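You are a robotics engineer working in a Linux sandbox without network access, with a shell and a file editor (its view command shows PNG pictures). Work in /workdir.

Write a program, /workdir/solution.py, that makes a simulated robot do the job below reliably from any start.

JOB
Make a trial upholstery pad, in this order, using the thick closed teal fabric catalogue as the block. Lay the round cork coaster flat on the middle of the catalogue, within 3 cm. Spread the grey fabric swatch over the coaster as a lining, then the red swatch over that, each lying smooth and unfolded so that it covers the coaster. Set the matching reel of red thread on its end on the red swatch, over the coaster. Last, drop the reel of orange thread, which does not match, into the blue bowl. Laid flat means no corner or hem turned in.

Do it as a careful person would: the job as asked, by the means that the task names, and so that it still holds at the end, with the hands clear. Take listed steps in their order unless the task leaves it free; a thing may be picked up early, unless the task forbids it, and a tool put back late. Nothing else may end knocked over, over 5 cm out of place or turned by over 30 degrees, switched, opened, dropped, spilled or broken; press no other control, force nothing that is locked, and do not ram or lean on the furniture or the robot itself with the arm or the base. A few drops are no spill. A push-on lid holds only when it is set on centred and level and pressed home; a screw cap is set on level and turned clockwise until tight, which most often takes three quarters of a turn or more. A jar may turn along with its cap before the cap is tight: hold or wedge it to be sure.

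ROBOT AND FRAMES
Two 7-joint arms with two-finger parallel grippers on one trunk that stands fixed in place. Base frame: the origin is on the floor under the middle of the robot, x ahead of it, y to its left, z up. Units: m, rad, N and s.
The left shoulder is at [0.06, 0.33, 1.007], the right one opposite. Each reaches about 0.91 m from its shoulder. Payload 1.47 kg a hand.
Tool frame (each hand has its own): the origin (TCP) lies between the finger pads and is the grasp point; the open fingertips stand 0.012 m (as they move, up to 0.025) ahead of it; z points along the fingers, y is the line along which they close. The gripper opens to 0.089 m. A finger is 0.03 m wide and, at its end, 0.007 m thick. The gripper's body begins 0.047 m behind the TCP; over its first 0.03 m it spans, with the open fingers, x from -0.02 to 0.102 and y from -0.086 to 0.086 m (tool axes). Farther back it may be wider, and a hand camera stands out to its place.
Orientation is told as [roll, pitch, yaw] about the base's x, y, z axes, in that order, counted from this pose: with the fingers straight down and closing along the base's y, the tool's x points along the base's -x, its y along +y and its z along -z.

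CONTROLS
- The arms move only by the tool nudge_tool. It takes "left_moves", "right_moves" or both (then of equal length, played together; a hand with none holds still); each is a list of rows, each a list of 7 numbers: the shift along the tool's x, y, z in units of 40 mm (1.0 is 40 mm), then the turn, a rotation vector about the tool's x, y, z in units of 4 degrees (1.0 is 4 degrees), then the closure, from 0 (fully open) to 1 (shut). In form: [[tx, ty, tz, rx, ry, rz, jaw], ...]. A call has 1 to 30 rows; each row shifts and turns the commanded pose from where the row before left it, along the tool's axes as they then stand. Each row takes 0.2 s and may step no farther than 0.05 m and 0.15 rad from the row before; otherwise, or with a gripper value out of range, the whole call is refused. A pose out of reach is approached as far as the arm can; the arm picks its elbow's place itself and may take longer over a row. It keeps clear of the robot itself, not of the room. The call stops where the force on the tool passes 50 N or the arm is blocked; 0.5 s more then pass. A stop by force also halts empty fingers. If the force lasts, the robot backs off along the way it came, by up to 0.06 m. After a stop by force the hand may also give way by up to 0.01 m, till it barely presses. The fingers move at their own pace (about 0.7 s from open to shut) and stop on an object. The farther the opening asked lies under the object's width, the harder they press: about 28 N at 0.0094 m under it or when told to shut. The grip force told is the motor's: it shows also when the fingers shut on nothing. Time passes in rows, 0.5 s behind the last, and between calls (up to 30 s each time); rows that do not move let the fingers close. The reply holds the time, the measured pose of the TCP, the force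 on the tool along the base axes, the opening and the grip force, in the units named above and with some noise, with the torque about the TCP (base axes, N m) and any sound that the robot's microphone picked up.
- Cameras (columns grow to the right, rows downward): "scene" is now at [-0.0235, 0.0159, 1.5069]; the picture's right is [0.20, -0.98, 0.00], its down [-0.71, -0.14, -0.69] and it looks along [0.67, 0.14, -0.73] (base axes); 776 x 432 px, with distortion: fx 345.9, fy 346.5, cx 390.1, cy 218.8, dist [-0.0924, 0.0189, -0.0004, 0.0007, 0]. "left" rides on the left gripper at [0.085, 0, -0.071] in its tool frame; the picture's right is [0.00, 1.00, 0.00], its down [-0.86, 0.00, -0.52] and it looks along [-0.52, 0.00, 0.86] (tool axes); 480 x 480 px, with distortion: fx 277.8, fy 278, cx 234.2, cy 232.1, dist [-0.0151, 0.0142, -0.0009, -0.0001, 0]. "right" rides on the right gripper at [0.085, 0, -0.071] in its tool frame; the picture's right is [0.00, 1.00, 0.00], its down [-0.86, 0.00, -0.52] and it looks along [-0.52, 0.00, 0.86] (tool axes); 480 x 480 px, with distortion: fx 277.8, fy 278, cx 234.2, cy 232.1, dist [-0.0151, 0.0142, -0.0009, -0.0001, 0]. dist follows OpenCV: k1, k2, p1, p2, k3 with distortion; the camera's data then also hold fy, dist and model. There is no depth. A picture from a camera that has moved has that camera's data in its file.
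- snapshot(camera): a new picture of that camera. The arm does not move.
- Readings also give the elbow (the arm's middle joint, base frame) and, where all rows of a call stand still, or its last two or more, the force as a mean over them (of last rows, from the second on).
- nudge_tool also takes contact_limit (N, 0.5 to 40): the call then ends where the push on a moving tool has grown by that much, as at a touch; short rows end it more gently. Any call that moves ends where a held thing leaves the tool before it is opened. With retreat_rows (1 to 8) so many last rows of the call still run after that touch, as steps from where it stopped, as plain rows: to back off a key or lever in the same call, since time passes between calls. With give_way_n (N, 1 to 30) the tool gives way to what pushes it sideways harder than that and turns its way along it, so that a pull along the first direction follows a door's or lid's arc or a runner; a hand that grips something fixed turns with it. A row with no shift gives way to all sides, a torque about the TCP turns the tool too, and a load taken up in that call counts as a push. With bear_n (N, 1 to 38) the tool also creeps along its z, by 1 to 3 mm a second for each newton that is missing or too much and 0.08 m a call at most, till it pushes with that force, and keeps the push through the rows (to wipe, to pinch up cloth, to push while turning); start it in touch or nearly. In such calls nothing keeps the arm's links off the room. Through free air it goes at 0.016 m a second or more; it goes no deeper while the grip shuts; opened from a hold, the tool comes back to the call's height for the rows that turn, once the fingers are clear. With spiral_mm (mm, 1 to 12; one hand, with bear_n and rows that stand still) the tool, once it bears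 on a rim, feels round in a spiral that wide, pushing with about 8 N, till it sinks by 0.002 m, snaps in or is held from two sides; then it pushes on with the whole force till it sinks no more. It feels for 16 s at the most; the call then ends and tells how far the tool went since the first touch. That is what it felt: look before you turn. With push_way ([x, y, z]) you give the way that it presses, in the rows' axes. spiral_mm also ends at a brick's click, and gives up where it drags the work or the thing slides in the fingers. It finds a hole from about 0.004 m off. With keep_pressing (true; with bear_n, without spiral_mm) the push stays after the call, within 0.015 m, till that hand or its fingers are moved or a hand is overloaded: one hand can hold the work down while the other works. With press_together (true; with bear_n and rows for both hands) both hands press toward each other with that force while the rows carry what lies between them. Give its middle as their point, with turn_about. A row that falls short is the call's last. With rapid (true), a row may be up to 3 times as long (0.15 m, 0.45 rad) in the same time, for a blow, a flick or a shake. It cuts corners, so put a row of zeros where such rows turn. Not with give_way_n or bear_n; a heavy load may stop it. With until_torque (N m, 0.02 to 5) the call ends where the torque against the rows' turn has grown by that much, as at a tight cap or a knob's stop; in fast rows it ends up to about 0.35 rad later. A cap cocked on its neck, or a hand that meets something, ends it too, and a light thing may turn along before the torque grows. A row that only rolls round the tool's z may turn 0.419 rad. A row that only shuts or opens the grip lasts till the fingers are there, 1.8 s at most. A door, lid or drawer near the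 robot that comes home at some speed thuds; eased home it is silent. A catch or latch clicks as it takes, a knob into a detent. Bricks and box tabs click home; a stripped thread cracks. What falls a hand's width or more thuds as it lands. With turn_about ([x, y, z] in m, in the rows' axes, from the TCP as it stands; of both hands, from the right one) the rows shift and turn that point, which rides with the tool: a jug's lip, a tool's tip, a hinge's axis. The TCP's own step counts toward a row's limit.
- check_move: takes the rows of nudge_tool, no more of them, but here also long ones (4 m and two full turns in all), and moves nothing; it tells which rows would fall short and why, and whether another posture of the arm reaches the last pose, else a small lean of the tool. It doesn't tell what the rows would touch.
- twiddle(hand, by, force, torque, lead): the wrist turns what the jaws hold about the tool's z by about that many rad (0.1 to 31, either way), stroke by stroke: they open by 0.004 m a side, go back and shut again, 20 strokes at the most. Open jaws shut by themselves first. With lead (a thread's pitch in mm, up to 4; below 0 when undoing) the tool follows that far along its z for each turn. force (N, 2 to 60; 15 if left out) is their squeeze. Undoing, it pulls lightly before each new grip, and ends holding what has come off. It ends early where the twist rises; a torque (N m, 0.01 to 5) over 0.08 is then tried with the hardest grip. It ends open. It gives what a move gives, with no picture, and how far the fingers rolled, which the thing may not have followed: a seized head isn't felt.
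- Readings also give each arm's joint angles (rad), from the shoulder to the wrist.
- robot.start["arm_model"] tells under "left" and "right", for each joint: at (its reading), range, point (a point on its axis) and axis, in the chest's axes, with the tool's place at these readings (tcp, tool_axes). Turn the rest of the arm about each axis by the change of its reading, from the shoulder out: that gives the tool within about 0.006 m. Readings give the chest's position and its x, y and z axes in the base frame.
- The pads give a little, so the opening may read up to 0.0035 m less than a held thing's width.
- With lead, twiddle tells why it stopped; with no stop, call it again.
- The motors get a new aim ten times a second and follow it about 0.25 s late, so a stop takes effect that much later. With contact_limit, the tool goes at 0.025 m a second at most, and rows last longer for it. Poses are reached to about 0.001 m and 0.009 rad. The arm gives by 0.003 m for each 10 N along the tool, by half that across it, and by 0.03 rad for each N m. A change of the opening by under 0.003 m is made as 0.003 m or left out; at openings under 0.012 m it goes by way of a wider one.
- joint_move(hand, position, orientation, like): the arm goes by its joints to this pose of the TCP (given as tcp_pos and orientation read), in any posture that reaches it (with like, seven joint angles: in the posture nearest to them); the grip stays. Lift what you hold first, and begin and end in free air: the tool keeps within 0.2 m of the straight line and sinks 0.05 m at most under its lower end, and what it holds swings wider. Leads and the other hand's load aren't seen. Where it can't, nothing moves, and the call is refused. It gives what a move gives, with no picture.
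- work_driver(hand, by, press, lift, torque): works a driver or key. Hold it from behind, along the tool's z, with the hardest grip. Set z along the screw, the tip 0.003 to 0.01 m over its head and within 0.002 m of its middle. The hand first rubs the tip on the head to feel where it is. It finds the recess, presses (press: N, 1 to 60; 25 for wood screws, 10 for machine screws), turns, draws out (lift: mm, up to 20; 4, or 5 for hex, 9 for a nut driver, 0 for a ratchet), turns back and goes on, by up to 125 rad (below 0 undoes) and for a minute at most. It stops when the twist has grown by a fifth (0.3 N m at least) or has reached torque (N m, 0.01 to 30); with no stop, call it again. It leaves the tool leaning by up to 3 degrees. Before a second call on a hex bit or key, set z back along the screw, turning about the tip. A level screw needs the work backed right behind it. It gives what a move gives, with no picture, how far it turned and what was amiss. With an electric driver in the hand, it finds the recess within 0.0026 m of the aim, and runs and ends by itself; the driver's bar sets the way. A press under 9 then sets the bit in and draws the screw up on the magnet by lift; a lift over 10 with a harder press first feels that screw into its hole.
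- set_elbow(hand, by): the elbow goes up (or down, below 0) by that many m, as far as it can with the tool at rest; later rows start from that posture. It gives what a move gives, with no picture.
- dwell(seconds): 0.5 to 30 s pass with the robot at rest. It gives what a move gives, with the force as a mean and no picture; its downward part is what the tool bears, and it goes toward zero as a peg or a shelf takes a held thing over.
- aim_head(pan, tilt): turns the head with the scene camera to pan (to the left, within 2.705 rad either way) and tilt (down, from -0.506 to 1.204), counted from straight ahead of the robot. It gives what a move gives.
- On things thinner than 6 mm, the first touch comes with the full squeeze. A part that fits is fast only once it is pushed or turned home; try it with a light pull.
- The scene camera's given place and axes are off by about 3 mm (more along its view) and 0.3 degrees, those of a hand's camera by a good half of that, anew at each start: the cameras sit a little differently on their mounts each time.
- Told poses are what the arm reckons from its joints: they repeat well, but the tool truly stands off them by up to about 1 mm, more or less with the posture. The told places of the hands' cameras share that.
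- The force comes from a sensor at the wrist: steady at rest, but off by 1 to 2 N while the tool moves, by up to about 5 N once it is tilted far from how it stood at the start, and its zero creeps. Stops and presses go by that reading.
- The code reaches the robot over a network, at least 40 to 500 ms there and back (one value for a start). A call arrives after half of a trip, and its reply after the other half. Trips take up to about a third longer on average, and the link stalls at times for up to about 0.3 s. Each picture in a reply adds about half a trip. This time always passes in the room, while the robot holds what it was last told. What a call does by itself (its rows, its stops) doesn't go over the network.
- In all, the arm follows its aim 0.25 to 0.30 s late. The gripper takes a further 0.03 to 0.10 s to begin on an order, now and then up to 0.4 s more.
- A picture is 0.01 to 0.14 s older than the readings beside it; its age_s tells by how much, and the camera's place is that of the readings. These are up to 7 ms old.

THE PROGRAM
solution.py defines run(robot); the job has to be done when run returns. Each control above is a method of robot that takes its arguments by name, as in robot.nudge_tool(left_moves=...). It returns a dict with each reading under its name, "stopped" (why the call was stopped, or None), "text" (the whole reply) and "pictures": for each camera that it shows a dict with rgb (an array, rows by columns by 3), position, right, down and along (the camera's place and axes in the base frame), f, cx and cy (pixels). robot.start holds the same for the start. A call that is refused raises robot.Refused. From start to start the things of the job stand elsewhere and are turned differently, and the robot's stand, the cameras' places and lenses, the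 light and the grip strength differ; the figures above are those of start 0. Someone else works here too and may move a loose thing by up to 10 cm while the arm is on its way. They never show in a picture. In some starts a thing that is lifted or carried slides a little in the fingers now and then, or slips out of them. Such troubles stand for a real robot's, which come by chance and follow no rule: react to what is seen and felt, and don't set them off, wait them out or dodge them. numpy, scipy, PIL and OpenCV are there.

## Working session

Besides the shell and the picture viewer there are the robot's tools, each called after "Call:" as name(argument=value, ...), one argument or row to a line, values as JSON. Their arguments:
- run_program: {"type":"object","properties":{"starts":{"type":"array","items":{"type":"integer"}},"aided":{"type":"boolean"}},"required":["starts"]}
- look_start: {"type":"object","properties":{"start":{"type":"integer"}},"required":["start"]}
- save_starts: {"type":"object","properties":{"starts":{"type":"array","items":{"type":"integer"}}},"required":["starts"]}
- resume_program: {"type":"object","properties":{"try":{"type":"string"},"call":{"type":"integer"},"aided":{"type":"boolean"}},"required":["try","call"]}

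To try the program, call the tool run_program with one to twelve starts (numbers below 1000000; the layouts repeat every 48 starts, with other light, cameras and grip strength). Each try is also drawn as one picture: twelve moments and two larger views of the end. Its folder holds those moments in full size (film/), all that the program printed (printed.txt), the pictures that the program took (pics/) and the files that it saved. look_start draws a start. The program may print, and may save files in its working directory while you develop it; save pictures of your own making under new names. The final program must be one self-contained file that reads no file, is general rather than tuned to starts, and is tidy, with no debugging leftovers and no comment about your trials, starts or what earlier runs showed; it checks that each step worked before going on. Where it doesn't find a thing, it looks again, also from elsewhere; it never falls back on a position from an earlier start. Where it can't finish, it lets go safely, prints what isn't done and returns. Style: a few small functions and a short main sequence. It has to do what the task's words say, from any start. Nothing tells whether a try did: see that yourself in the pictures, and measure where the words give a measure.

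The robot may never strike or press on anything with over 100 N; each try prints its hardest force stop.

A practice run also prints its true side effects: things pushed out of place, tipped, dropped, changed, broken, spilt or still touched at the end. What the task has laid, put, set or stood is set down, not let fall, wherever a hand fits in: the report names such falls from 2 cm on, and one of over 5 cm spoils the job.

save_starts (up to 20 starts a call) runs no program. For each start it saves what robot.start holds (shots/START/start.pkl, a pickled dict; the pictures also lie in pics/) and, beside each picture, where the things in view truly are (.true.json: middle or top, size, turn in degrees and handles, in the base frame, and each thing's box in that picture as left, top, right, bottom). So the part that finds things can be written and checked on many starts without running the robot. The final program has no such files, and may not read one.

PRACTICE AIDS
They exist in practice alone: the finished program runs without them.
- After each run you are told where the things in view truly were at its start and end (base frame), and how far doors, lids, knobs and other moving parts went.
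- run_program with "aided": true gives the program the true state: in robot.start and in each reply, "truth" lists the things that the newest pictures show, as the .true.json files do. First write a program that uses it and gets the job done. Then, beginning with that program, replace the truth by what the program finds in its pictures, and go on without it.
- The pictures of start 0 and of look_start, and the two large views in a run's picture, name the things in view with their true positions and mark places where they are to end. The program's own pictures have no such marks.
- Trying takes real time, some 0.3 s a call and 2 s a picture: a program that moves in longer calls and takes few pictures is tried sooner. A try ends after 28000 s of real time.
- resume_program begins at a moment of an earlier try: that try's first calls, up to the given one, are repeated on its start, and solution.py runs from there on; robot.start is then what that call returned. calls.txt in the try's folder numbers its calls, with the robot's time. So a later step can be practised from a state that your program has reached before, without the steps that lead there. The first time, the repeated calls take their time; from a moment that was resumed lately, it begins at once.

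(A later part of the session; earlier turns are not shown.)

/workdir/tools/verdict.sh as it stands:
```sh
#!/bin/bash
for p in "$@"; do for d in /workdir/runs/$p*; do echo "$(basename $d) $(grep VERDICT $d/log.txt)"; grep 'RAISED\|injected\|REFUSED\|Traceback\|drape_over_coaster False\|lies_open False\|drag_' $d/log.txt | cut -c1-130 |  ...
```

Call:
run_program(
  starts=[144,145,146,147,148,149,150,151,152,153,154,155],
  aided=true,
)

```text
start 144: the program ran to its end; ended at 356 s after 188 calls; force stops 0; side effects: none; picture: runs/050_start144/film.png
truly, at the start (base frame, m): coaster middle [0.641, 0.383, 0.753], turned 28.0 degrees; fabric catalogue middle [0.589, 0.103, 0.764], turned -160.0 degrees; fabric swatch middle [0.796, 0.089, 0.751], its own corners [[0.729, 0.153, 0.751], [0.733, 0.024, 0.751], [0.862, 0.026, 0.751], [0.858, 0.155, 0.751]], 100% lying open; coaster top [0.641, 0.383, 0.756], turned 28.0 degrees; fabric swatch middle [0.796, -0.071, 0.751], its own corners [[0.734, -0.002, 0.752], [0.728, -0.132, 0.751], [0.857, -0.139, 0.751], [0.863, -0.009, 0.751]], 100% lying open; thread spool middle [0.696, -0.119, 0.771], turned 113.0 degrees; thread spool middle [0.68, -0.194, 0.771], turned -163.0 degrees; slop bowl middle [0.54, -0.319, 0.793], turned -142.0 degrees; fabric catalogue cover middle [0.591, 0.1, 0.776], turned to -0.0 degrees (shut 0.0, open 178.0); spare sofa leg middle [0.8, -0.26, 0.879], turned -86.0 degrees
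truly, at the end (base frame, m): fabric catalogue middle [0.589, 0.103, 0.764], turned -160.0 degrees; fabric swatch middle [0.597, 0.1, 0.783], its own corners [[0.523, 0.153, 0.779], [0.545, 0.026, 0.779], [0.672, 0.049, 0.779], [0.645, 0.175, 0.779]], 100% lying open; coaster top [0.594, 0.097, 0.784], turned 61.0 degrees; fabric swatch middle [0.592, 0.105, 0.785], its own corners [[0.51, 0.143, 0.779], [0.555, 0.022, 0.781], [0.675, 0.067, 0.781], [0.627, 0.187, 0.779]], 100% lying open; thread spool middle [0.594, 0.104, 0.808], turned 164.0 degrees; thread spool middle [0.552, -0.311, 0.77], turned 124.0 degrees; slop bowl middle [0.54, -0.319, 0.793], turned -142.0 degrees
truly, parts that move: fabric catalogue cover turns from 0 (shut) to 178 (open) degrees: -0 at the start, -0 to -0 on the way, -0 at the end; sewing drawer slides from 0 (shut) to 320 (open) mm: 0 at the start, 0 to 0 on the way, 0 at the end; sticky lint roll turns from 0 (shut) to 360 (open) degrees: -0 at the start, -0 to -0 on the way, -0 at the end; dial turns from 0 (shut) to 355 (open) degrees: 0 at the start, 0 to 0 on the way, 0 at the end

start 145: the program ran to its end; ended at 402 s after 220 calls; force stops 0; side effects: none; picture: runs/050_start145/film.png
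truly, at the start (base frame, m): coaster middle [0.464, 0.333, 0.753], turned 51.0 degrees; fabric catalogue middle [0.509, 0.04, 0.764], turned 4.0 degrees; fabric swatch middle [0.746, 0.089, 0.751], its own corners [[0.679, 0.153, 0.751], [0.683, 0.024, 0.751], [0.812, 0.026, 0.751], [0.808, 0.155, 0.751]], 100% lying open; coaster top [0.464, 0.333, 0.756], turned 51.0 degrees; fabric swatch middle [0.746, -0.071, 0.751], its own corners [[0.684, -0.003, 0.752], [0.678, -0.132, 0.751], [0.807, -0.139, 0.751], [0.813, -0.01, 0.751]], 100% lying open; thread spool middle [0.623, -0.195, 0.771], turned -170.0 degrees; thread spool middle [0.48, -0.146, 0.771], turned 84.0 degrees; slop bowl middle [0.451, -0.433, 0.793], turned -170.0 degrees; fabric catalogue cover middle [0.509, 0.044, 0.776], turned to -0.0 degrees (shut 0.0, open 178.0); spare sofa leg middle [0.75, -0.26, 0.879], turned -86.0 degrees; spare corner block middle [0.75, -0.26, 0.769], turned -86.0 degrees
truly, at the end (base frame, m): fabric catalogue middle [0.509, 0.04, 0.764], turned 4.0 degrees; fabric swatch middle [0.516, 0.038, 0.783], its own corners [[0.445, 0.095, 0.779], [0.461, -0.033, 0.779], [0.589, -0.017, 0.779], [0.568, 0.111, 0.779]], 100% lying open; coaster top [0.512, 0.039, 0.784], turned 66.0 degrees; fabric swatch middle [0.513, 0.038, 0.786], its own corners [[0.438, 0.091, 0.78], [0.463, -0.036, 0.78], [0.583, -0.016, 0.781], [0.564, 0.111, 0.78]], 100% lying open; thread spool middle [0.514, 0.04, 0.808], turned -145.0 degrees; thread spool middle [0.452, -0.434, 0.777], turned 124.0 degrees; slop bowl middle [0.451, -0.433, 0.793], turned -170.0 degrees
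truly, parts that move: fabric catalogue cover turns from 0 (shut) to 178 (open) degrees: -0 at the start, -0 to -0 on the way, -0 at the end; sewing drawer slides from 0 (shut) to 320 (open) mm: 0 at the start, 0 to 0 on the way, 0 at the end; sticky lint roll turns from 0 (shut) to 360 (open) degrees: -0 at the start, -0 to -0 on the way, -0 at the end; dial turns from 0 (shut) to 355 (open) degrees: 0 at the start, 0 to 0 on the way, 0 at the end; linen drawer slides from 0 (shut) to 320 (open) mm: 0 at the start, 0 to 0 on the way, 0 at the end

start 146: the program ran to its end; ended at 1288 s after 641 calls; force stops 0; side effects: none; picture: runs/050_start146/film.png
truly, at the start (base frame, m): coaster middle [0.544, 0.41, 0.753], turned -28.0 degrees; fabric catalogue middle [0.658, 0.021, 0.764], turned -91.0 degrees; fabric swatch middle [0.846, 0.139, 0.751], its own corners [[0.779, 0.203, 0.751], [0.783, 0.074, 0.751], [0.912, 0.076, 0.751], [0.908, 0.205, 0.751]], 100% lying open; coaster top [0.544, 0.41, 0.756], turned -28.0 degrees; fabric swatch middle [0.846, -0.021, 0.751], its own corners [[0.784, 0.048, 0.752], [0.778, -0.082, 0.751], [0.907, -0.089, 0.751], [0.913, 0.041, 0.751]], 100% lying open; thread spool middle [0.576, -0.253, 0.771], turned -138.0 degrees; thread spool middle [0.655, -0.287, 0.771], turned -177.0 degrees; slop bowl middle [0.619, -0.493, 0.793], turned -159.0 degrees
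truly, at the end (base frame, m): fabric catalogue middle [0.658, 0.021, 0.764], turned -91.0 degrees; fabric swatch middle [0.661, 0.02, 0.783], its own corners [[0.605, 0.092, 0.779], [0.59, -0.036, 0.779], [0.718, -0.05, 0.779], [0.729, 0.079, 0.779]], 100% lying open; coaster top [0.66, 0.018, 0.784], turned 8.0 degrees; fabric swatch middle [0.752, 0.033, 0.778], its own corners [[0.79, 0.043, 0.751], [0.676, 0.027, 0.794], [0.734, -0.037, 0.779], [0.824, 0.027, 0.751]], 57% lying open; thread spool middle [0.576, -0.253, 0.771], turned -138.0 degrees; thread spool middle [0.655, -0.287, 0.771], turned -177.0 degrees; slop bowl middle [0.619, -0.493, 0.793], turned -159.0 degrees
truly, parts that move: fabric catalogue cover turns from 0 (shut) to 178 (open) degrees: -0 at the start, -0 to -0 on the way, -0 at the end; sewing drawer slides from 0 (shut) to 320 (open) mm: 0 at the start, 0 to 0 on the way, 0 at the end; sticky lint roll turns from 0 (shut) to 360 (open) degrees: -0 at the start, -0 to -0 on the way, -0 at the end; dial turns from 0 (shut) to 355 (open) degrees: 0 at the start, 0 to 0 on the way, 0 at the end
Stopped: the red swatch does not come to its place. Not done: spread the red swatch; stand the red reel on the pad; drop the orange reel into the bowl.

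start 147: the program ran to its end; ended at 359 s after 169 calls; force stops 0; side effects: none; picture: runs/050_start147/film.png
truly, at the start (base frame, m): coaster middle [0.552, 0.323, 0.753], turned 71.0 degrees; fabric catalogue middle [0.547, 0.047, 0.764], turned 124.0 degrees; fabric swatch middle [0.796, 0.139, 0.751], its own corners [[0.729, 0.203, 0.751], [0.733, 0.074, 0.751], [0.862, 0.076, 0.751], [0.858, 0.205, 0.751]], 100% lying open; coaster top [0.552, 0.323, 0.756], turned 71.0 degrees; fabric swatch middle [0.796, -0.021, 0.751], its own corners [[0.734, 0.047, 0.752], [0.728, -0.082, 0.751], [0.857, -0.089, 0.751], [0.863, 0.04, 0.751]], 100% lying open; thread spool middle [0.459, -0.324, 0.771], turned -14.0 degrees; thread spool middle [0.652, -0.207, 0.771], turned 132.0 degrees; slop bowl middle [0.615, -0.463, 0.793], turned -83.0 degrees; fabric catalogue cover middle [0.544, 0.045, 0.776], turned to -0.0 degrees (shut 0.0, open 178.0)
truly, at the end (base frame, m): fabric catalogue middle [0.547, 0.047, 0.764], turned 124.0 degrees; fabric swatch middle [0.554, 0.042, 0.783], its own corners [[0.583, 0.127, 0.779], [0.468, 0.069, 0.779], [0.528, -0.045, 0.779], [0.64, 0.018, 0.779]], 100% lying open; coaster top [0.549, 0.04, 0.784], turned 98.0 degrees; fabric swatch middle [0.544, 0.049, 0.785], its own corners [[0.453, 0.053, 0.779], [0.543, -0.039, 0.781], [0.632, 0.041, 0.78], [0.549, 0.139, 0.779]], 100% lying open; thread spool middle [0.55, 0.038, 0.808], turned 8.0 degrees; slop bowl middle [0.615, -0.463, 0.793], turned -83.0 degrees
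truly, parts that move: fabric catalogue cover turns from 0 (shut) to 178 (open) degrees: -0 at the start, -0 to -0 on the way, -0 at the end; sewing drawer slides from 0 (shut) to 320 (open) mm: 0 at the start, 0 to 0 on the way, 0 at the end; sticky lint roll turns from 0 (shut) to 360 (open) degrees: -0 at the start, -0 to -0 on the way, -0 at the end; dial turns from 0 (shut) to 355 (open) degrees: 0 at the start, 0 to 0 on the way, 0 at the end; linen drawer slides from 0 (shut) to 320 (open) mm: 0 at the start, 0 to 0 on the way, 0 at the end; iron heat dial turns from 0 (shut) to 270 (open) degrees: 0 at the start, 0 to 0 on the way, 0 at the end

start 148: the program ran to its end; ended at 328 s after 173 calls; force stops 0; side effects: none; picture: runs/050_start148/film.png
truly, at the start (base frame, m): coaster middle [0.559, 0.408, 0.753], turned -94.0 degrees; fabric catalogue middle [0.505, 0.144, 0.764], turned -76.0 degrees; fabric swatch middle [0.746, 0.039, 0.751], its own corners [[0.679, 0.103, 0.751], [0.683, -0.026, 0.751], [0.812, -0.024, 0.751], [0.808, 0.105, 0.751]], 100% lying open; coaster top [0.559, 0.408, 0.756], turned -94.0 degrees; fabric swatch middle [0.746, -0.121, 0.751], its own corners [[0.684, -0.053, 0.752], [0.678, -0.182, 0.751], [0.807, -0.189, 0.751], [0.813, -0.06, 0.751]], 100% lying open; thread spool middle [0.541, -0.255, 0.771], turned 114.0 degrees; thread spool middle [0.426, -0.358, 0.771], turned 81.0 degrees; slop bowl middle [0.469, -0.495, 0.793], turned 80.0 degrees; fabric catalogue cover middle [0.508, 0.144, 0.776], turned to -0.0 degrees (shut 0.0, open 178.0)
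truly, at the end (base frame, m): fabric catalogue middle [0.505, 0.144, 0.764], turned -76.0 degrees; fabric swatch middle [0.506, 0.133, 0.783], its own corners [[0.423, 0.173, 0.779], [0.468, 0.052, 0.779], [0.587, 0.093, 0.779], [0.545, 0.215, 0.779]], 100% lying open; coaster top [0.503, 0.139, 0.784], turned -64.0 degrees; fabric swatch middle [0.506, 0.136, 0.785], its own corners [[0.421, 0.171, 0.781], [0.473, 0.053, 0.781], [0.589, 0.1, 0.781], [0.54, 0.22, 0.781]], 100% lying open; thread spool middle [0.504, 0.139, 0.808], turned 153.0 degrees; thread spool middle [0.468, -0.517, 0.77], turned -157.0 degrees; slop bowl middle [0.469, -0.495, 0.793], turned 80.0 degrees
truly, parts that move: fabric catalogue cover turns from 0 (shut) to 178 (open) degrees: -0 at the start, -0 to -0 on the way, -0 at the end; sewing drawer slides from 0 (shut) to 320 (open) mm: 0 at the start, 0 to 0 on the way, 0 at the end; sticky lint roll turns from 0 (shut) to 360 (open) degrees: -0 at the start, -0 to -0 on the way, -0 at the end; dial turns from 0 (shut) to 355 (open) degrees: 0 at the start, 0 to 0 on the way, 0 at the end; linen drawer slides from 0 (shut) to 320 (open) mm: 0 at the start, 0 to 0 on the way, 0 at the end

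start 149: the program ran to its end; ended at 362 s after 189 calls; force stops 0; side effects: none; picture: runs/050_start149/film.png
truly, at the start (base frame, m): coaster middle [0.643, 0.293, 0.753], turned -49.0 degrees; fabric catalogue middle [0.581, -0.08, 0.764], turned -64.0 degrees; fabric swatch middle [0.846, 0.039, 0.751], its own corners [[0.779, 0.103, 0.751], [0.783, -0.026, 0.751], [0.912, -0.024, 0.751], [0.908, 0.105, 0.751]], 100% lying open; coaster top [0.643, 0.293, 0.756], turned -49.0 degrees; fabric swatch middle [0.846, -0.121, 0.751], its own corners [[0.784, -0.053, 0.752], [0.778, -0.182, 0.751], [0.907, -0.189, 0.751], [0.913, -0.06, 0.751]], 100% lying open; thread spool middle [0.746, -0.205, 0.771], turned -121.0 degrees; thread spool middle [0.64, -0.358, 0.771], turned 117.0 degrees; slop bowl middle [0.558, -0.515, 0.793], turned 97.0 degrees; fabric catalogue cover middle [0.584, -0.078, 0.776], turned to -0.0 degrees (shut 0.0, open 178.0)
truly, at the end (base frame, m): coaster middle [0.583, -0.082, 0.781], turned -28.0 degrees; fabric catalogue middle [0.581, -0.08, 0.764], turned -64.0 degrees; fabric swatch middle [0.579, -0.091, 0.783], its own corners [[0.621, -0.011, 0.779], [0.499, -0.052, 0.779], [0.54, -0.173, 0.779], [0.661, -0.127, 0.779]], 100% lying open; coaster top [0.583, -0.082, 0.784], turned -28.0 degrees; fabric swatch middle [0.586, -0.081, 0.785], its own corners [[0.496, -0.066, 0.781], [0.575, -0.168, 0.78], [0.674, -0.098, 0.779], [0.601, 0.008, 0.779]], 100% lying open; thread spool middle [0.584, -0.081, 0.808], turned -91.0 degrees; thread spool middle [0.559, -0.516, 0.77], turned 160.0 degrees; slop bowl middle [0.558, -0.515, 0.793], turned 97.0 degrees
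truly, parts that move: fabric catalogue cover turns from 0 (shut) to 178 (open) degrees: -0 at the start, -0 to -0 on the way, -0 at the end; sewing drawer slides from 0 (shut) to 320 (open) mm: 0 at the start, 0 to 0 on the way, 0 at the end; sticky lint roll turns from 0 (shut) to 360 (open) degrees: -0 at the start, -0 to -0 on the way, -0 at the end; dial turns from 0 (shut) to 355 (open) degrees: 0 at the start, 0 to 0 on the way, 0 at the end; linen drawer slides from 0 (shut) to 320 (open) mm: 0 at the start, 0 to 0 on the way, 0 at the end

start 150: the program ran to its end; ended at 389 s after 210 calls; force stops 0; side effects: none; picture: runs/050_start150/film.png
truly, at the start (base frame, m): coaster middle [0.623, 0.451, 0.753], turned -83.0 degrees; fabric catalogue middle [0.555, 0.243, 0.764], turned 77.0 degrees; fabric swatch middle [0.796, 0.089, 0.751], its own corners [[0.729, 0.153, 0.751], [0.733, 0.024, 0.751], [0.862, 0.026, 0.751], [0.858, 0.155, 0.751]], 100% lying open; coaster top [0.623, 0.451, 0.756], turned -83.0 degrees; fabric swatch middle [0.796, -0.071, 0.751], its own corners [[0.734, -0.003, 0.752], [0.728, -0.132, 0.751], [0.857, -0.139, 0.751], [0.863, -0.01, 0.751]], 100% lying open; thread spool middle [0.704, -0.253, 0.771], turned -29.0 degrees; thread spool middle [0.464, -0.158, 0.771], turned -93.0 degrees; slop bowl middle [0.592, -0.487, 0.793], turned 132.0 degrees; fabric catalogue cover middle [0.551, 0.243, 0.776], turned to -0.0 degrees (shut 0.0, open 178.0)
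truly, at the end (base frame, m): fabric catalogue middle [0.555, 0.243, 0.764], turned 77.0 degrees; fabric swatch middle [0.56, 0.241, 0.783], its own corners [[0.498, 0.307, 0.779], [0.494, 0.178, 0.779], [0.623, 0.175, 0.779], [0.621, 0.305, 0.779]], 100% lying open; coaster top [0.557, 0.242, 0.784], turned -65.0 degrees; fabric swatch middle [0.563, 0.245, 0.785], its own corners [[0.492, 0.186, 0.781], [0.621, 0.177, 0.781], [0.633, 0.301, 0.779], [0.505, 0.314, 0.779]], 100% lying open; thread spool middle [0.56, 0.243, 0.808], turned 26.0 degrees; thread spool middle [0.605, -0.499, 0.77], turned 108.0 degrees; slop bowl middle [0.592, -0.487, 0.793], turned 132.0 degrees
truly, parts that move: fabric catalogue cover turns from 0 (shut) to 178 (open) degrees: -0 at the start, -0 to -0 on the way, -0 at the end; sticky lint roll turns from 0 (shut) to 360 (open) degrees: -0 at the start, -0 to -0 on the way, -0 at the end; sewing drawer slides from 0 (shut) to 320 (open) mm: 0 at the start, 0 to 0 on the way, 0 at the end; dial turns from 0 (shut) to 355 (open) degrees: 0 at the start, 0 to 0 on the way, 0 at the end; linen drawer slides from 0 (shut) to 320 (open) mm: 0 at the start, 0 to 0 on the way, 0 at the end; iron heat dial turns from 0 (shut) to 270 (open) degrees: 0 at the start, 0 to 0 on the way, 0 at the end

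start 151: the program ran to its end; ended at 486 s after 206 calls; force stops 0; side effects: none; picture: runs/050_start151/film.png
truly, at the start (base frame, m): coaster middle [0.663, 0.301, 0.753], turned 46.0 degrees; fabric catalogue middle [0.571, -0.091, 0.764], turned -91.0 degrees; fabric swatch middle [0.846, 0.089, 0.751], its own corners [[0.779, 0.153, 0.751], [0.783, 0.024, 0.751], [0.912, 0.026, 0.751], [0.908, 0.155, 0.751]], 100% lying open; coaster top [0.663, 0.301, 0.756], turned 46.0 degrees; fabric swatch middle [0.846, -0.071, 0.751], its own corners [[0.784, -0.003, 0.752], [0.778, -0.132, 0.751], [0.907, -0.139, 0.751], [0.913, -0.01, 0.751]], 100% lying open; thread spool middle [0.586, -0.368, 0.771], turned -175.0 degrees; thread spool middle [0.697, -0.107, 0.771], turned -76.0 degrees; slop bowl middle [0.594, -0.496, 0.793], turned -147.0 degrees; fabric catalogue cover middle [0.575, -0.091, 0.776], turned to -0.0 degrees (shut 0.0, open 178.0)
truly, at the end (base frame, m): fabric catalogue middle [0.571, -0.091, 0.764], turned -91.0 degrees; fabric swatch middle [0.576, -0.091, 0.783], its own corners [[0.509, -0.029, 0.779], [0.515, -0.158, 0.779], [0.643, -0.152, 0.779], [0.634, -0.023, 0.779]], 100% lying open; coaster top [0.577, -0.096, 0.784], turned 80.0 degrees; fabric swatch middle [0.574, -0.099, 0.785], its own corners [[0.507, -0.036, 0.781], [0.514, -0.165, 0.78], [0.638, -0.162, 0.779], [0.636, -0.033, 0.781]], 100% lying open; thread spool middle [0.574, -0.093, 0.808], turned -53.0 degrees; thread spool middle [0.58, -0.484, 0.77], turned 61.0 degrees; slop bowl middle [0.594, -0.496, 0.793], turned -147.0 degrees
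truly, parts that move: fabric catalogue cover turns from 0 (shut) to 178 (open) degrees: -0 at the start, -0 to -0 on the way, -0 at the end; sewing drawer slides from 0 (shut) to 320 (open) mm: 0 at the start, 0 to 0 on the way, 0 at the end; sticky lint roll turns from 0 (shut) to 360 (open) degrees: -0 at the start, -0 to -0 on the way, -0 at the end; dial turns from 0 (shut) to 355 (open) degrees: 0 at the start, 0 to 0 on the way, 0 at the end; linen drawer slides from 0 (shut) to 320 (open) mm: 0 at the start, 0 to 0 on the way, 0 at the end

start 152: the program ran to its end; ended at 351 s after 192 calls; force stops 0; side effects: none; picture: runs/050_start152/film.png
truly, at the start (base frame, m): coaster middle [0.705, 0.432, 0.753], turned -30.0 degrees; fabric catalogue middle [0.637, 0.142, 0.764], turned -95.0 degrees; fabric swatch middle [0.846, 0.089, 0.751], its own corners [[0.779, 0.153, 0.751], [0.783, 0.024, 0.751], [0.912, 0.026, 0.751], [0.908, 0.155, 0.751]], 100% lying open; coaster top [0.705, 0.432, 0.756], turned -30.0 degrees; fabric swatch middle [0.846, -0.071, 0.751], its own corners [[0.784, -0.003, 0.752], [0.778, -0.132, 0.751], [0.907, -0.139, 0.751], [0.913, -0.01, 0.751]], 100% lying open; thread spool middle [0.535, -0.229, 0.771], turned -139.0 degrees; thread spool middle [0.582, -0.13, 0.771], turned 29.0 degrees; slop bowl middle [0.665, -0.297, 0.793], turned -169.0 degrees; fabric catalogue cover middle [0.64, 0.142, 0.776], turned to -0.0 degrees (shut 0.0, open 178.0)
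truly, at the end (base frame, m): fabric catalogue middle [0.637, 0.142, 0.764], turned -95.0 degrees; fabric swatch middle [0.643, 0.138, 0.783], its own corners [[0.595, 0.215, 0.779], [0.567, 0.089, 0.779], [0.693, 0.062, 0.779], [0.717, 0.189, 0.779]], 100% lying open; coaster top [0.642, 0.139, 0.784], turned -7.0 degrees; fabric swatch middle [0.643, 0.14, 0.785], its own corners [[0.592, 0.064, 0.779], [0.718, 0.093, 0.779], [0.697, 0.211, 0.779], [0.569, 0.191, 0.779]], 100% lying open; thread spool middle [0.642, 0.137, 0.808], turned -129.0 degrees; thread spool middle [0.683, -0.288, 0.77], turned 94.0 degrees; slop bowl middle [0.665, -0.297, 0.793], turned -169.0 degrees
truly, parts that move: fabric catalogue cover turns from 0 (shut) to 178 (open) degrees: -0 at the start, -0 to -0 on the way, -0 at the end; sewing drawer slides from 0 (shut) to 320 (open) mm: 0 at the start, 0 to 0 on the way, 0 at the end; sticky lint roll turns from 0 (shut) to 360 (open) degrees: -0 at the start, -0 to -0 on the way, -0 at the end; dial turns from 0 (shut) to 355 (open) degrees: 0 at the start, 0 to 0 on the way, 0 at the end

start 153: the program ran to its end; ended at 405 s after 208 calls; force stops 0; side effects: none; picture: runs/050_start153/film.png
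truly, at the start (base frame, m): coaster middle [0.472, 0.295, 0.753], turned 172.0 degrees; fabric catalogue middle [0.483, 0.025, 0.764], turned 79.0 degrees; fabric swatch middle [0.746, 0.089, 0.751], its own corners [[0.679, 0.153, 0.751], [0.683, 0.024, 0.751], [0.812, 0.026, 0.751], [0.808, 0.155, 0.751]], 100% lying open; coaster top [0.472, 0.295, 0.756], turned 172.0 degrees; fabric swatch middle [0.746, -0.071, 0.751], its own corners [[0.684, -0.003, 0.752], [0.678, -0.132, 0.751], [0.807, -0.139, 0.751], [0.813, -0.01, 0.751]], 100% lying open; thread spool middle [0.638, -0.241, 0.771], turned -56.0 degrees; thread spool middle [0.542, -0.157, 0.771], turned 52.0 degrees; slop bowl middle [0.463, -0.338, 0.793], turned -171.0 degrees; fabric catalogue cover middle [0.48, 0.025, 0.776], turned to -0.0 degrees (shut 0.0, open 178.0)
truly, at the end (base frame, m): fabric catalogue middle [0.483, 0.025, 0.764], turned 79.0 degrees; fabric swatch middle [0.486, 0.026, 0.783], its own corners [[0.435, 0.102, 0.779], [0.412, -0.025, 0.779], [0.538, -0.049, 0.779], [0.557, 0.079, 0.779]], 100% lying open; coaster top [0.487, 0.024, 0.784], turned -168.0 degrees; fabric swatch middle [0.485, 0.024, 0.785], its own corners [[0.428, 0.095, 0.781], [0.416, -0.034, 0.78], [0.544, -0.045, 0.78], [0.551, 0.085, 0.782]], 100% lying open; thread spool middle [0.487, 0.025, 0.808], turned -9.0 degrees; thread spool middle [0.474, -0.34, 0.77], turned 87.0 degrees; slop bowl middle [0.463, -0.338, 0.793], turned -171.0 degrees
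truly, parts that move: fabric catalogue cover turns from 0 (shut) to 178 (open) degrees: -0 at the start, -0 to -0 on the way, -0 at the end; sewing drawer slides from 0 (shut) to 320 (open) mm: 0 at the start, 0 to 0 on the way, 0 at the end; sticky lint roll turns from 0 (shut) to 360 (open) degrees: -0 at the start, -0 to -0 on the way, -0 at the end; dial turns from 0 (shut) to 355 (open) degrees: 0 at the start, 0 to 0 on the way, 0 at the end; linen drawer slides from 0 (shut) to 320 (open) mm: 0 at the start, 0 to 0 on the way, 0 at the end

start 154: the program ran to its end; ended at 520 s after 247 calls; force stops 0; side effects: none; picture: runs/050_start154/film.png
truly, at the start (base frame, m): coaster middle [0.711, 0.282, 0.753], turned -87.0 degrees; fabric catalogue middle [0.595, 0.049, 0.764], turned -90.0 degrees; fabric swatch middle [0.846, 0.089, 0.751], its own corners [[0.779, 0.153, 0.751], [0.783, 0.024, 0.751], [0.912, 0.026, 0.751], [0.908, 0.155, 0.751]], 100% lying open; coaster top [0.711, 0.282, 0.756], turned -87.0 degrees; fabric swatch middle [0.846, -0.071, 0.751], its own corners [[0.784, -0.003, 0.752], [0.778, -0.132, 0.751], [0.907, -0.139, 0.751], [0.913, -0.01, 0.751]], 100% lying open; thread spool middle [0.505, -0.251, 0.771], turned -31.0 degrees; thread spool middle [0.554, -0.311, 0.771], turned -132.0 degrees; slop bowl middle [0.608, -0.479, 0.793], turned 131.0 degrees; fabric catalogue cover middle [0.598, 0.049, 0.776], turned to -0.0 degrees (shut 0.0, open 178.0)
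truly, at the end (base frame, m): fabric catalogue middle [0.595, 0.049, 0.764], turned -90.0 degrees; fabric swatch middle [0.596, 0.042, 0.783], its own corners [[0.522, 0.096, 0.779], [0.544, -0.031, 0.779], [0.671, -0.01, 0.779], [0.645, 0.117, 0.779]], 100% lying open; coaster top [0.596, 0.042, 0.784], turned -65.0 degrees; fabric swatch middle [0.596, 0.045, 0.785], its own corners [[0.514, 0.085, 0.78], [0.56, -0.036, 0.781], [0.674, 0.001, 0.78], [0.636, 0.125, 0.78]], 100% lying open; thread spool middle [0.596, 0.044, 0.808], turned -8.0 degrees; thread spool middle [0.617, -0.479, 0.77], turned -106.0 degrees; slop bowl middle [0.608, -0.479, 0.793], turned 131.0 degrees
truly, parts that move: fabric catalogue cover turns from 0 (shut) to 178 (open) degrees: -0 at the start, -0 to -0 on the way, -0 at the end; sewing drawer slides from 0 (shut) to 320 (open) mm: 0 at the start, 0 to 0 on the way, 0 at the end; sticky lint roll turns from 0 (shut) to 360 (open) degrees: -0 at the start, -0 to -0 on the way, -0 at the end; dial turns from 0 (shut) to 355 (open) degrees: 0 at the start, 0 to 0 on the way, 0 at the end; linen drawer slides from 0 (shut) to 320 (open) mm: 0 at the start, 0 to 0 on the way, 0 at the end

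start 155: the program ran to its end; ended at 308 s after 156 calls; force stops 0; side effects: none; picture: runs/050_start155/film.png
truly, at the start (base frame, m): coaster middle [0.66, 0.389, 0.753], turned 87.0 degrees; fabric catalogue middle [0.575, -0.053, 0.764], turned -176.0 degrees; fabric swatch middle [0.846, 0.039, 0.751], its own corners [[0.779, 0.103, 0.751], [0.783, -0.026, 0.751], [0.912, -0.024, 0.751], [0.908, 0.105, 0.751]], 100% lying open; coaster top [0.66, 0.389, 0.756], turned 87.0 degrees; fabric swatch middle [0.846, -0.121, 0.751], its own corners [[0.784, -0.053, 0.752], [0.778, -0.182, 0.751], [0.907, -0.189, 0.751], [0.913, -0.06, 0.751]], 100% lying open; thread spool middle [0.619, -0.298, 0.771], turned -30.0 degrees; slop bowl middle [0.58, -0.426, 0.793], turned 27.0 degrees; fabric catalogue cover middle [0.575, -0.056, 0.776], turned to -0.0 degrees (shut 0.0, open 178.0)
truly, at the end (base frame, m): fabric catalogue middle [0.575, -0.053, 0.764], turned -176.0 degrees; fabric swatch middle [0.576, -0.058, 0.783], its own corners [[0.513, 0.009, 0.779], [0.51, -0.12, 0.779], [0.639, -0.123, 0.779], [0.638, 0.006, 0.779]], 100% lying open; coaster top [0.576, -0.056, 0.784], turned 109.0 degrees; fabric swatch middle [0.576, -0.061, 0.785], its own corners [[0.502, -0.009, 0.779], [0.526, -0.135, 0.779], [0.648, -0.115, 0.779], [0.627, 0.013, 0.78]], 100% lying open; thread spool middle [0.576, -0.056, 0.808], turned 41.0 degrees; thread spool middle [0.559, -0.43, 0.777], turned -43.0 degrees; slop bowl middle [0.58, -0.426, 0.793], turned 27.0 degrees
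truly, parts that move: fabric catalogue cover turns from 0 (shut) to 178 (open) degrees: -0 at the start, -0 to -0 on the way, -0 at the end; sewing drawer slides from 0 (shut) to 320 (open) mm: 0 at the start, 0 to 0 on the way, 0 at the end; sticky lint roll turns from 0 (shut) to 360 (open) degrees: -0 at the start, -0 to -0 on the way, -0 at the end; dial turns from 0 (shut) to 355 (open) degrees: 0 at the start, 0 to 0 on the way, 0 at the end; linen drawer slides from 0 (shut) to 320 (open) mm: 0 at the start, 0 to 0 on the way, 0 at the end
```

```bash
cd /workdir && tools/verdict.sh 050 | cut -c1-200 | head -80; cat tools/story.sh; tools/story.sh 050_start146 1 140 | cut -c1-170
```

```text
050_start144 [188  355.5] VERDICT GOOD coaster 8 | margin 10 open 1.0 top 0.787 | margin 7 open 1.0 top 0.791 | reel 7 tilt 0 | bowl 14 | setbacks 1 slips 0 drapes 3 pinches 2
      [150  285.0] !!!! injected slip ('orange reel', 'carry_reel') 11
      [150  285.0] << RAISED carry_reel Setback('the held thing left the tool')
050_start145 [220  401.4] VERDICT GOOD coaster 3 | margin 10 open 1.0 top 0.789 | margin 12 open 1.0 top 0.791 | reel 2 tilt 0 | bowl 1 | setbacks 3 slips 0 drapes 4 pinches 2
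      [134  249.5] << RAISED grasp Setback('the reel was missed')
      [134  249.5] << RAISED take_reel Setback('the reel was missed')
      [179  329.4] !!!! injected slip ('orange reel', 'carry_reel') 5
      [179  329.4] << RAISED carry_reel Setback('the held thing left the tool')
050_start146 [641 1287.7] VERDICT BAD coaster 4 | margin 11 open 1.0 top 0.788 | reel 284 tilt 0 | bowl 209 | setbacks 2 slips 0 drapes 37 pinches 16
      [105  197.5] << drape_over_coaster False
      [131  240.2] << lies_open False
      [168  312.0] << lies_open False
      [199  365.5] << lies_open False
      [227  425.8] << lies_open False
      [250  489.6] << drape_over_coaster False
      [273  534.9] << lies_open False
      [296  592.6] << drape_over_coaster False
      [319  636.9] << lies_open False
      [330  665.5] << drape_over_coaster False
      [353  707.4] << lies_open False
      [366  743.2] << drape_over_coaster False
      [389  786.5] << lies_open False
      [414  848.6] << drape_over_coaster False
      [440  892.1] << lies_open False
      [442  899.5] << RAISED reach_for_hem Setback('the fingers found nothing to press on')
      [452  917.5] << lies_open False
      [467  959.5] << drape_over_coaster False
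      [489  994.1] << lies_open False
      [521 1055.7] << lies_open False
      [550 1105.3] << lies_open False
      [582 1174.4] << lies_open False
      [614 1238.2] << lies_open False
      [637 1282.0] << RAISED persist Trouble('the red swatch does not come to its place')
050_start147 [169  358.6] VERDICT GOOD coaster 7 | margin 8 open 1.0 top 0.79 | margin 5 open 1.0 top 0.794 | reel 2 tilt 0 | bowl 5 | setbacks 1 slips 0 drapes 3 pinches 2
      [142  304.0] !!!! injected slip ('orange reel', 'carry_reel') 11
      [142  304.0] << RAISED carry_reel Setback('the held thing left the tool')
050_start148 [173  327.8] VERDICT GOOD coaster 5 | margin 8 open 1.0 top 0.787 | margin 11 open 1.0 top 0.79 | reel 1 tilt 0 | bowl 22 | setbacks 1 slips 0 drapes 4 pinches 2
      [163  310.7] !!!! injected slip ('orange reel', 'carry_reel') 16
      [163  310.7] << RAISED carry_reel Setback('the held thing left the tool')
050_start149 [189  361.3] VERDICT GOOD coaster 3 | margin 5 open 1.0 top 0.789 | margin 9 open 1.0 top 0.792 | reel 1 tilt 0 | bowl 1 | setbacks 1 slips 0 drapes 4 pinches 2
      [155  298.6] !!!! injected slip ('orange reel', 'carry_reel') 15
      [155  298.6] << RAISED carry_reel Setback('the held thing left the tool')
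050_start150 [210  388.4] VERDICT GOOD coaster 2 | margin 11 open 1.0 top 0.788 | margin 9 open 1.0 top 0.791 | reel 3 tilt 0 | bowl 18 | setbacks 6 slips 0 drapes 4 pinches 2
      [129  236.0] << RAISED grasp Setback('the reel was missed')
      [129  236.0] << RAISED take_reel Setback('the reel was missed')
      [175  323.7] !!!! injected slip ('orange reel', 'carry_reel') 23
      [175  323.7] << RAISED carry_reel Setback('the held thing left the tool')
      [185  337.8] << RAISED grasp Setback('the reel was missed')
      [185  337.8] << RAISED take_toppled_reel Setback('the reel was missed')
      [185  337.8] << RAISED take_reel Setback('the reel was missed')
050_start151 [206  485.1] VERDICT GOOD coaster 8 | margin 9 open 1.0 top 0.787 | margin 10 open 1.0 top 0.791 | reel 4 tilt 0 | bowl 18 | setbacks 2 slips 1 drapes 3 pinches 2
      [128  304.0] << RAISED carry_reel Setback('stopped in row 16 (right hand): the held thing left the tool; the commanded pose is now
      [179  423.3] !!!! injected slip ('orange reel', 'carry_reel') 14
      [179  423.3] << RAISED carry_reel Setback('the held thing left the tool')
050_start152 [192  350.3] VERDICT GOOD coaster 6 | margin 12 open 1.0 top 0.79 | margin 12 open 1.0 top 0.792 | reel 2 tilt 0 | bowl 20 | setbacks 1 slips 0 drapes 4 pinches 2
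      [160  298.7] !!!! injected slip ('orange reel', 'carry_reel') 5
      [160  298.7] << RAISED carry_reel Setback('the held thing left the tool')
050_start153 [208  404.5] VERDICT GOOD coaster 4 | margin 11 open 1.0 top 0.788 | margin 11 open 1.0 top 0.792 | reel 1 tilt 0 | bowl 11 | setbacks 2 slips 0 drapes 3 pinches 3
      [ 60  118.2] << RAISED pinch_up Setback('too little cloth was pinched')
      [169  327.5] !!!! injected slip ('orange reel', 'carry_reel') 13
      [169  327.5] << RAISED carry_reel Setback('the held thing left the tool')
050_start154 [247  519.2] VERDICT GOOD coaster 7 | margin 13 open 1.0 top 0.787 | margin 11 open 1.0 top 0.792 | reel 2 tilt 0 | bowl 9 | setbacks 1 slips 0 drapes 4 pinches 2
      [ 67  145.3] >> drag_coaster 
      [224  475.5] !!!! injected slip ('orange reel', 'carry_reel') 4
      [224  475.5] << RAISED carry_reel Setback('the held thing left the tool')
050_start155 [156  307.5] VERDICT GOOD coaster 3 | margin 12 open 1.0 top 0.789 | margin 9 open 1.0 top 0.79 | reel 0 tilt 0 | bowl 21 | setbacks 1 slips 0 drapes 3 pinches 2
      [148  296.3] !!!! injected slip ('orange reel', 'carry_reel') 22
      [148  296.3] << RAISED carry_reel Setback('the held thing left the tool')
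#!/bin/bash
# story.sh RUN [from-call] [lines]
grep "SEE\|>>\|<<\|!!\|VERD" /workdir/runs/$1/log.txt | grep -v "SEE catal\|>> lies_open" | uniq | awk -v f=${2:-0} '{n=substr($0,2,3)+0; if(n>=f) print}' | sed -E 's/^\[ *([0-9]+) +[0-9.]+\]/\1/; s/ F \[.*!!/ !!/; s/centre=//; s/lies_open=/o/; s/top_z=/t/' | cut -c1-135 | head -${3:-60}
5 SEE coaster 0.76 ok [0.552 0.41  0.75 ] -8 err [8. 0.] [0.544, 0.41, 0.753] tilt=0
5 SEE grey swatch 0.87 ok [0.855 0.14  0.75 ] 1 err [9. 1.] [0.846, 0.139, 0.751] o1.0 t0.752
5 SEE red swatch 0.74 ok [ 0.853 -0.02   0.75 ] -3 err [7. 1.] [0.846, -0.021, 0.751] o1.0 t0.752
5 SEE red reel 0.48 ok [ 0.58  -0.252  0.75 ] -8 err [4. 1.] [0.576, -0.253, 0.771] tilt=0
5 SEE orange reel 0.81 ok [ 0.662 -0.289  0.75 ] -8 err [ 7. -2.] [0.655, -0.287, 0.771] tilt=0
5 SEE bowl 0.88 ok [ 0.62  -0.491  0.75 ] -8 err [1. 2.] [0.619, -0.493, 0.793] tilt=0
5 >> persist coaster
10 SEE coaster 0.92 ok [0.544 0.41  0.75 ] -8 err [0. 0.] [0.544, 0.41, 0.753] tilt=0
12 SEE table corner 0.72 ok [0.487 0.569 0.75 ] -0 
14 SEE table corner 0.82 ok [0.492 0.571 0.75 ] -1 
16 SEE coaster 0.92 ok [0.544 0.41  0.75 ] -8 err [0. 0.] [0.544, 0.41, 0.753] tilt=0
16 >> push_coaster 
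27 SEE coaster 0.95 ok [0.57  0.549 0.75 ] -8 err [-1. -1.] [0.571, 0.55, 0.753] tilt=0
27 >> scoop_coaster 
33 << scoop_coaster True
37 >> set_coaster_down 
48 SEE coaster 0.96 ok [0.659 0.019 0.778] -8 err [-1.  1.] [0.66, 0.018, 0.781] tilt=0
48 >> persist grey swatch
52 SEE grey swatch 0.96 ok [0.845 0.141 0.75 ] 1 err [-1.  2.] [0.846, 0.139, 0.751] o1.0 t0.752
52 << lies_open True
52 >> reach_for_hem 
60 SEE grey swatch 0.55 ok [0.848 0.139 0.75 ] 2 err [-0. -0.] [0.848, 0.139, 0.751] o1.0 t0.752
60 >> pinch_up 
62 >> drape_over_coaster 
64 >> drape 
67 SEE grey swatch 0.71 ok [0.659 0.014 0.778] 269 err [1. 0.] [0.658, 0.014, 0.785] o0.95 t0.796
68 >> drape 
71 SEE grey swatch 0.67 ok [0.66  0.024 0.778] 269 err [ 1. -1.] [0.659, 0.025, 0.785] o0.97 t0.795
71 << drape_over_coaster True
71 >> release_and_pat 
81 SEE grey swatch 0.92 ok [0.661 0.021 0.778] -1 err [1. 1.] [0.66, 0.02, 0.783] o1.0 t0.788
81 << lies_open True
81 >> persist red swatch
89 SEE red swatch 0.68 ok [ 0.845 -0.02   0.75 ] -3 err [-1.  1.] [0.846, -0.021, 0.751] o1.0 t0.752
89 << lies_open True
89 >> reach_for_hem 
97 SEE red swatch 0.50 ok [ 0.848 -0.021  0.75 ] -2 err [ 1. -1.] [0.847, -0.02, 0.751] o1.0 t0.752
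97 >> pinch_up 
99   nudge r [ 0.841 -0.024  0.884] w 0.0024 !! right hand out of reach, approached as far as the arm can: row 7 (row 7: the arm is str
99 >> drape_over_coaster 
101 >> drape 
104 SEE red swatch 0.45 NO [ 0.646 -0.013  0.778] 103 err [-11. -26.] [0.657, 0.013, 0.798] o0.57 t0.832
105 << drape_over_coaster False
105 >> put_back 
105 >> drape 
106   nudge r [0.791 0.056 0.939] w 0.0024 !! right hand out of reach, approached as far as the arm can: row 8 (row 8: the arm is stret
107   nudge r [0.791 0.056 0.938] w 0.0024 !! right hand out of reach, approached as far as the arm can: row 1 (row 1: the arm is stret
107 >> release_and_pat 
109   nudge r [0.79  0.055 0.952] w 0.0396 !! right hand out of reach, approached as far as the arm can: row 2 (row 2: the arm is stret
113   nudge r [0.789 0.055 0.956] w 0.0439 !! right hand out of reach, approached as far as the arm can: row 2 (row 2: the arm is stret
113 >> persist grey swatch
121 SEE grey swatch 0.89 ok [0.661 0.021 0.778] -1 err [1. 1.] [0.66, 0.02, 0.783] o1.0 t0.788
121 << lies_open True
129 SEE red swatch 0.47 ok [0.807 0.05  0.75 ] -46 err [20. 18.] [0.787, 0.032, 0.774] o0.67 t0.799
131 SEE red swatch 0.43 ok [0.809 0.043 0.75 ] -48 err [22. 11.] [0.787, 0.032, 0.774] o0.67 t0.799
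131 << lies_open False
131 SEE red swatch 0.57 ok [0.777 0.04  0.75 ] -11 err [-10.   8.] [0.787, 0.032, 0.774] o0.67 t0.799
131 SEE red swatch 0.61 ok [ 0.78  -0.006  0.75 ] 91 err [ -7. -38.] [0.787, 0.032, 0.774] o0.67 t0.799
131 SEE red swatch 0.78 ok [0.81  0.045 0.75 ] 225 err [23. 13.] [0.787, 0.032, 0.774] o0.67 t0.799
131 >> reach_for_hem 
143 >> pinch_up 
145 >> drape_over_coaster 
147 >> drape 
150 SEE red swatch 0.62 ok [0.669 0.057 0.778] 288 err [ 4. 10.] [0.665, 0.047, 0.791] o0.69 t0.805
151 >> drape 
154 SEE red swatch 0.63 ok [0.659 0.028 0.778] 288 err [-1.  7.] [0.66, 0.021, 0.783] o1.0 t0.786
154 << drape_over_coaster True
154 >> release_and_pat 
168 SEE red swatch 0.62 ok [0.655 0.012 0.778] 33 err [1. 5.] [0.654, 0.007, 0.79] o0.79 t0.805
168 << lies_open False
168 >> reach_for_hem 
175 >> pinch_up 
177 >> put_back 
177 >> drape 
178   nudge l [0.752 0.023 0.938] w 0.0029 !! left hand out of reach, approached as far as the arm can: row 6 (row 6: the arm is stretc
179   nudge l [0.754 0.024 0.939] w 0.0029 !! left hand out of reach, approached as far as the arm can: row 1 (row 1: the arm is stretc
179 >> release_and_pat 
181   nudge l [0.752 0.024 0.946] w 0.0404 !! left hand out of reach, approached as far as the arm can: row 1 (row 1: the arm is stretc
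185   nudge l [0.752 0.024 0.947] w 0.03 !! left hand out of reach, approached as far as the arm can: row 2 (row 2: the arm is stretche
185 >> persist grey swatch
189 SEE grey swatch 0.76 ok [0.661 0.021 0.778] -2 err [ 1. -0.] [0.66, 0.021, 0.783] o1.0 t0.788
189 << lies_open True
197 SEE red swatch 0.35 ok [0.762 0.053 0.75 ] 36 err [ 8. 21.] [0.754, 0.032, 0.774] o0.69 t0.801
197 SEE red swatch 0.35 ok [0.757 0.051 0.75 ] -50 err [ 3. 19.] [0.754, 0.032, 0.774] o0.69 t0.801
199 SEE red swatch 0.38 ok [0.759 0.055 0.75 ] -53 err [ 5. 23.] [0.754, 0.032, 0.774] o0.69 t0.801
199 << lies_open False
199 >> reach_for_hem 
202 >> pinch_up 
204 >> put_back 
204 >> drape 
206   nudge r [ 0.855 -0.027  0.824] w 0.0024 !! right hand out of reach, approached as far as the arm can: row 17 (row 17: the arm is 
206 >> release_and_pat 
212 >> persist grey swatch
219 SEE grey swatch 0.92 ok [0.661 0.022 0.778] -2 err [1. 1.] [0.66, 0.021, 0.783] o1.0 t0.788
219 << lies_open True
227 SEE red swatch 0.51 ok [0.824 0.001 0.75 ] 23 err [ 2. 16.] [0.822, -0.015, 0.758] o0.81 t0.771
227 << lies_open False
227 SEE red swatch 0.64 ok [ 0.809 -0.042  0.75 ] 72 err [-13. -27.] [0.822, -0.015, 0.758] o0.81 t0.771
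227 SEE red swatch 0.69 ok [ 0.814 -0.036  0.75 ] 86 err [ -8. -21.] [0.822, -0.015, 0.758] o0.81 t0.771
227 SEE red swatch 0.76 ok [ 0.832 -0.007  0.75 ] 199 err [10.  8.] [0.822, -0.015, 0.758] o0.81 t0.771
227 SEE red swatch 0.77 ok [ 0.817 -0.001  0.75 ] 293 err [-5. 14.] [0.822, -0.015, 0.758] o0.81 t0.771
227 >> reach_for_hem 
230 >> pinch_up 
232 >> drape_over_coaster 
234 >> drape 
237 SEE red swatch 0.51 ok [ 0.658 -0.033  0.778] 88 err [ -1. -37.] [0.659, 0.004, 0.795] o0.68 t0.812
238 >> drape 
241 SEE red swatch 0.52 ok [0.647 0.03  0.778] 70 err [-13.   9.] [0.66, 0.021, 0.783] o1.0 t0.786
242 >> drape 
245 SEE red swatch 0.52 ok [0.661 0.016 0.778] 70 err [ 1. -5.] [0.66, 0.021, 0.783] o1.0 t0.786
246 >> drape 
249 SEE red swatch 0.51 ok [ 0.671 -0.     0.778] 88 err [ 11. -21.] [0.66, 0.021, 0.783] o1.0 t0.786
250 << drape_over_coaster False
250 >> put_back 
250 >> drape 
252 >> release_and_pat 
258 >> persist grey swatch
265 SEE grey swatch 0.92 ok [0.661 0.021 0.778] -2 err [ 1. -0.] [0.66, 0.021, 0.783] o1.0 t0.788
265 << lies_open True
273 SEE red swatch 0.48 ok [ 0.853 -0.012  0.75 ] 23 err [ 2. 19.] [0.851, -0.031, 0.757] o0.78 t0.77
273 << lies_open False
273 SEE red swatch 0.67 ok [ 0.838 -0.064  0.75 ] 72 err [-13. -33.] [0.851, -0.031, 0.757] o0.78 t0.77
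273 SEE red swatch 0.72 ok [ 0.848 -0.056  0.75 ] 91 err [ -3. -25.] [0.851, -0.031, 0.757] o0.78 t0.77
273 SEE red swatch 0.66 ok [ 0.863 -0.034  0.75 ] 201 err [12. -3.] [0.851, -0.031, 0.757] o0.78 t0.77
273 SEE red swatch 0.77 ok [ 0.845 -0.015  0.75 ] 294 err [-6. 16.] [0.851, -0.031, 0.757] o0.78 t0.77
273 >> reach_for_hem 
276 >> pinch_up 
278 >> drape_over_coaster 
280 >> drape 
283 SEE red swatch 0.50 ok [ 0.657 -0.034  0.778] 88 err [ -1. -38.] [0.658, 0.004, 0.794] o0.7 t0.811
284 >> drape 
287 SEE red swatch 0.52 ok [0.648 0.03  0.778] 70 err [-13.   9.] [0.661, 0.021, 0.783] o1.0 t0.786
288 >> drape 
291 SEE red swatch 0.50 ok [ 0.67  -0.001  0.778] 86 err [ 10. -22.] [0.66, 0.021, 0.783] o1.0 t0.786
292 >> drape 
295 SEE red swatch 0.52 ok [0.65  0.029 0.778] 70 err [-10.   8.] [0.66, 0.021, 0.783] o1.0 t0.786
296 << drape_over_coaster False
296 >> put_back 
296 >> drape 
298 >> release_and_pat 
```

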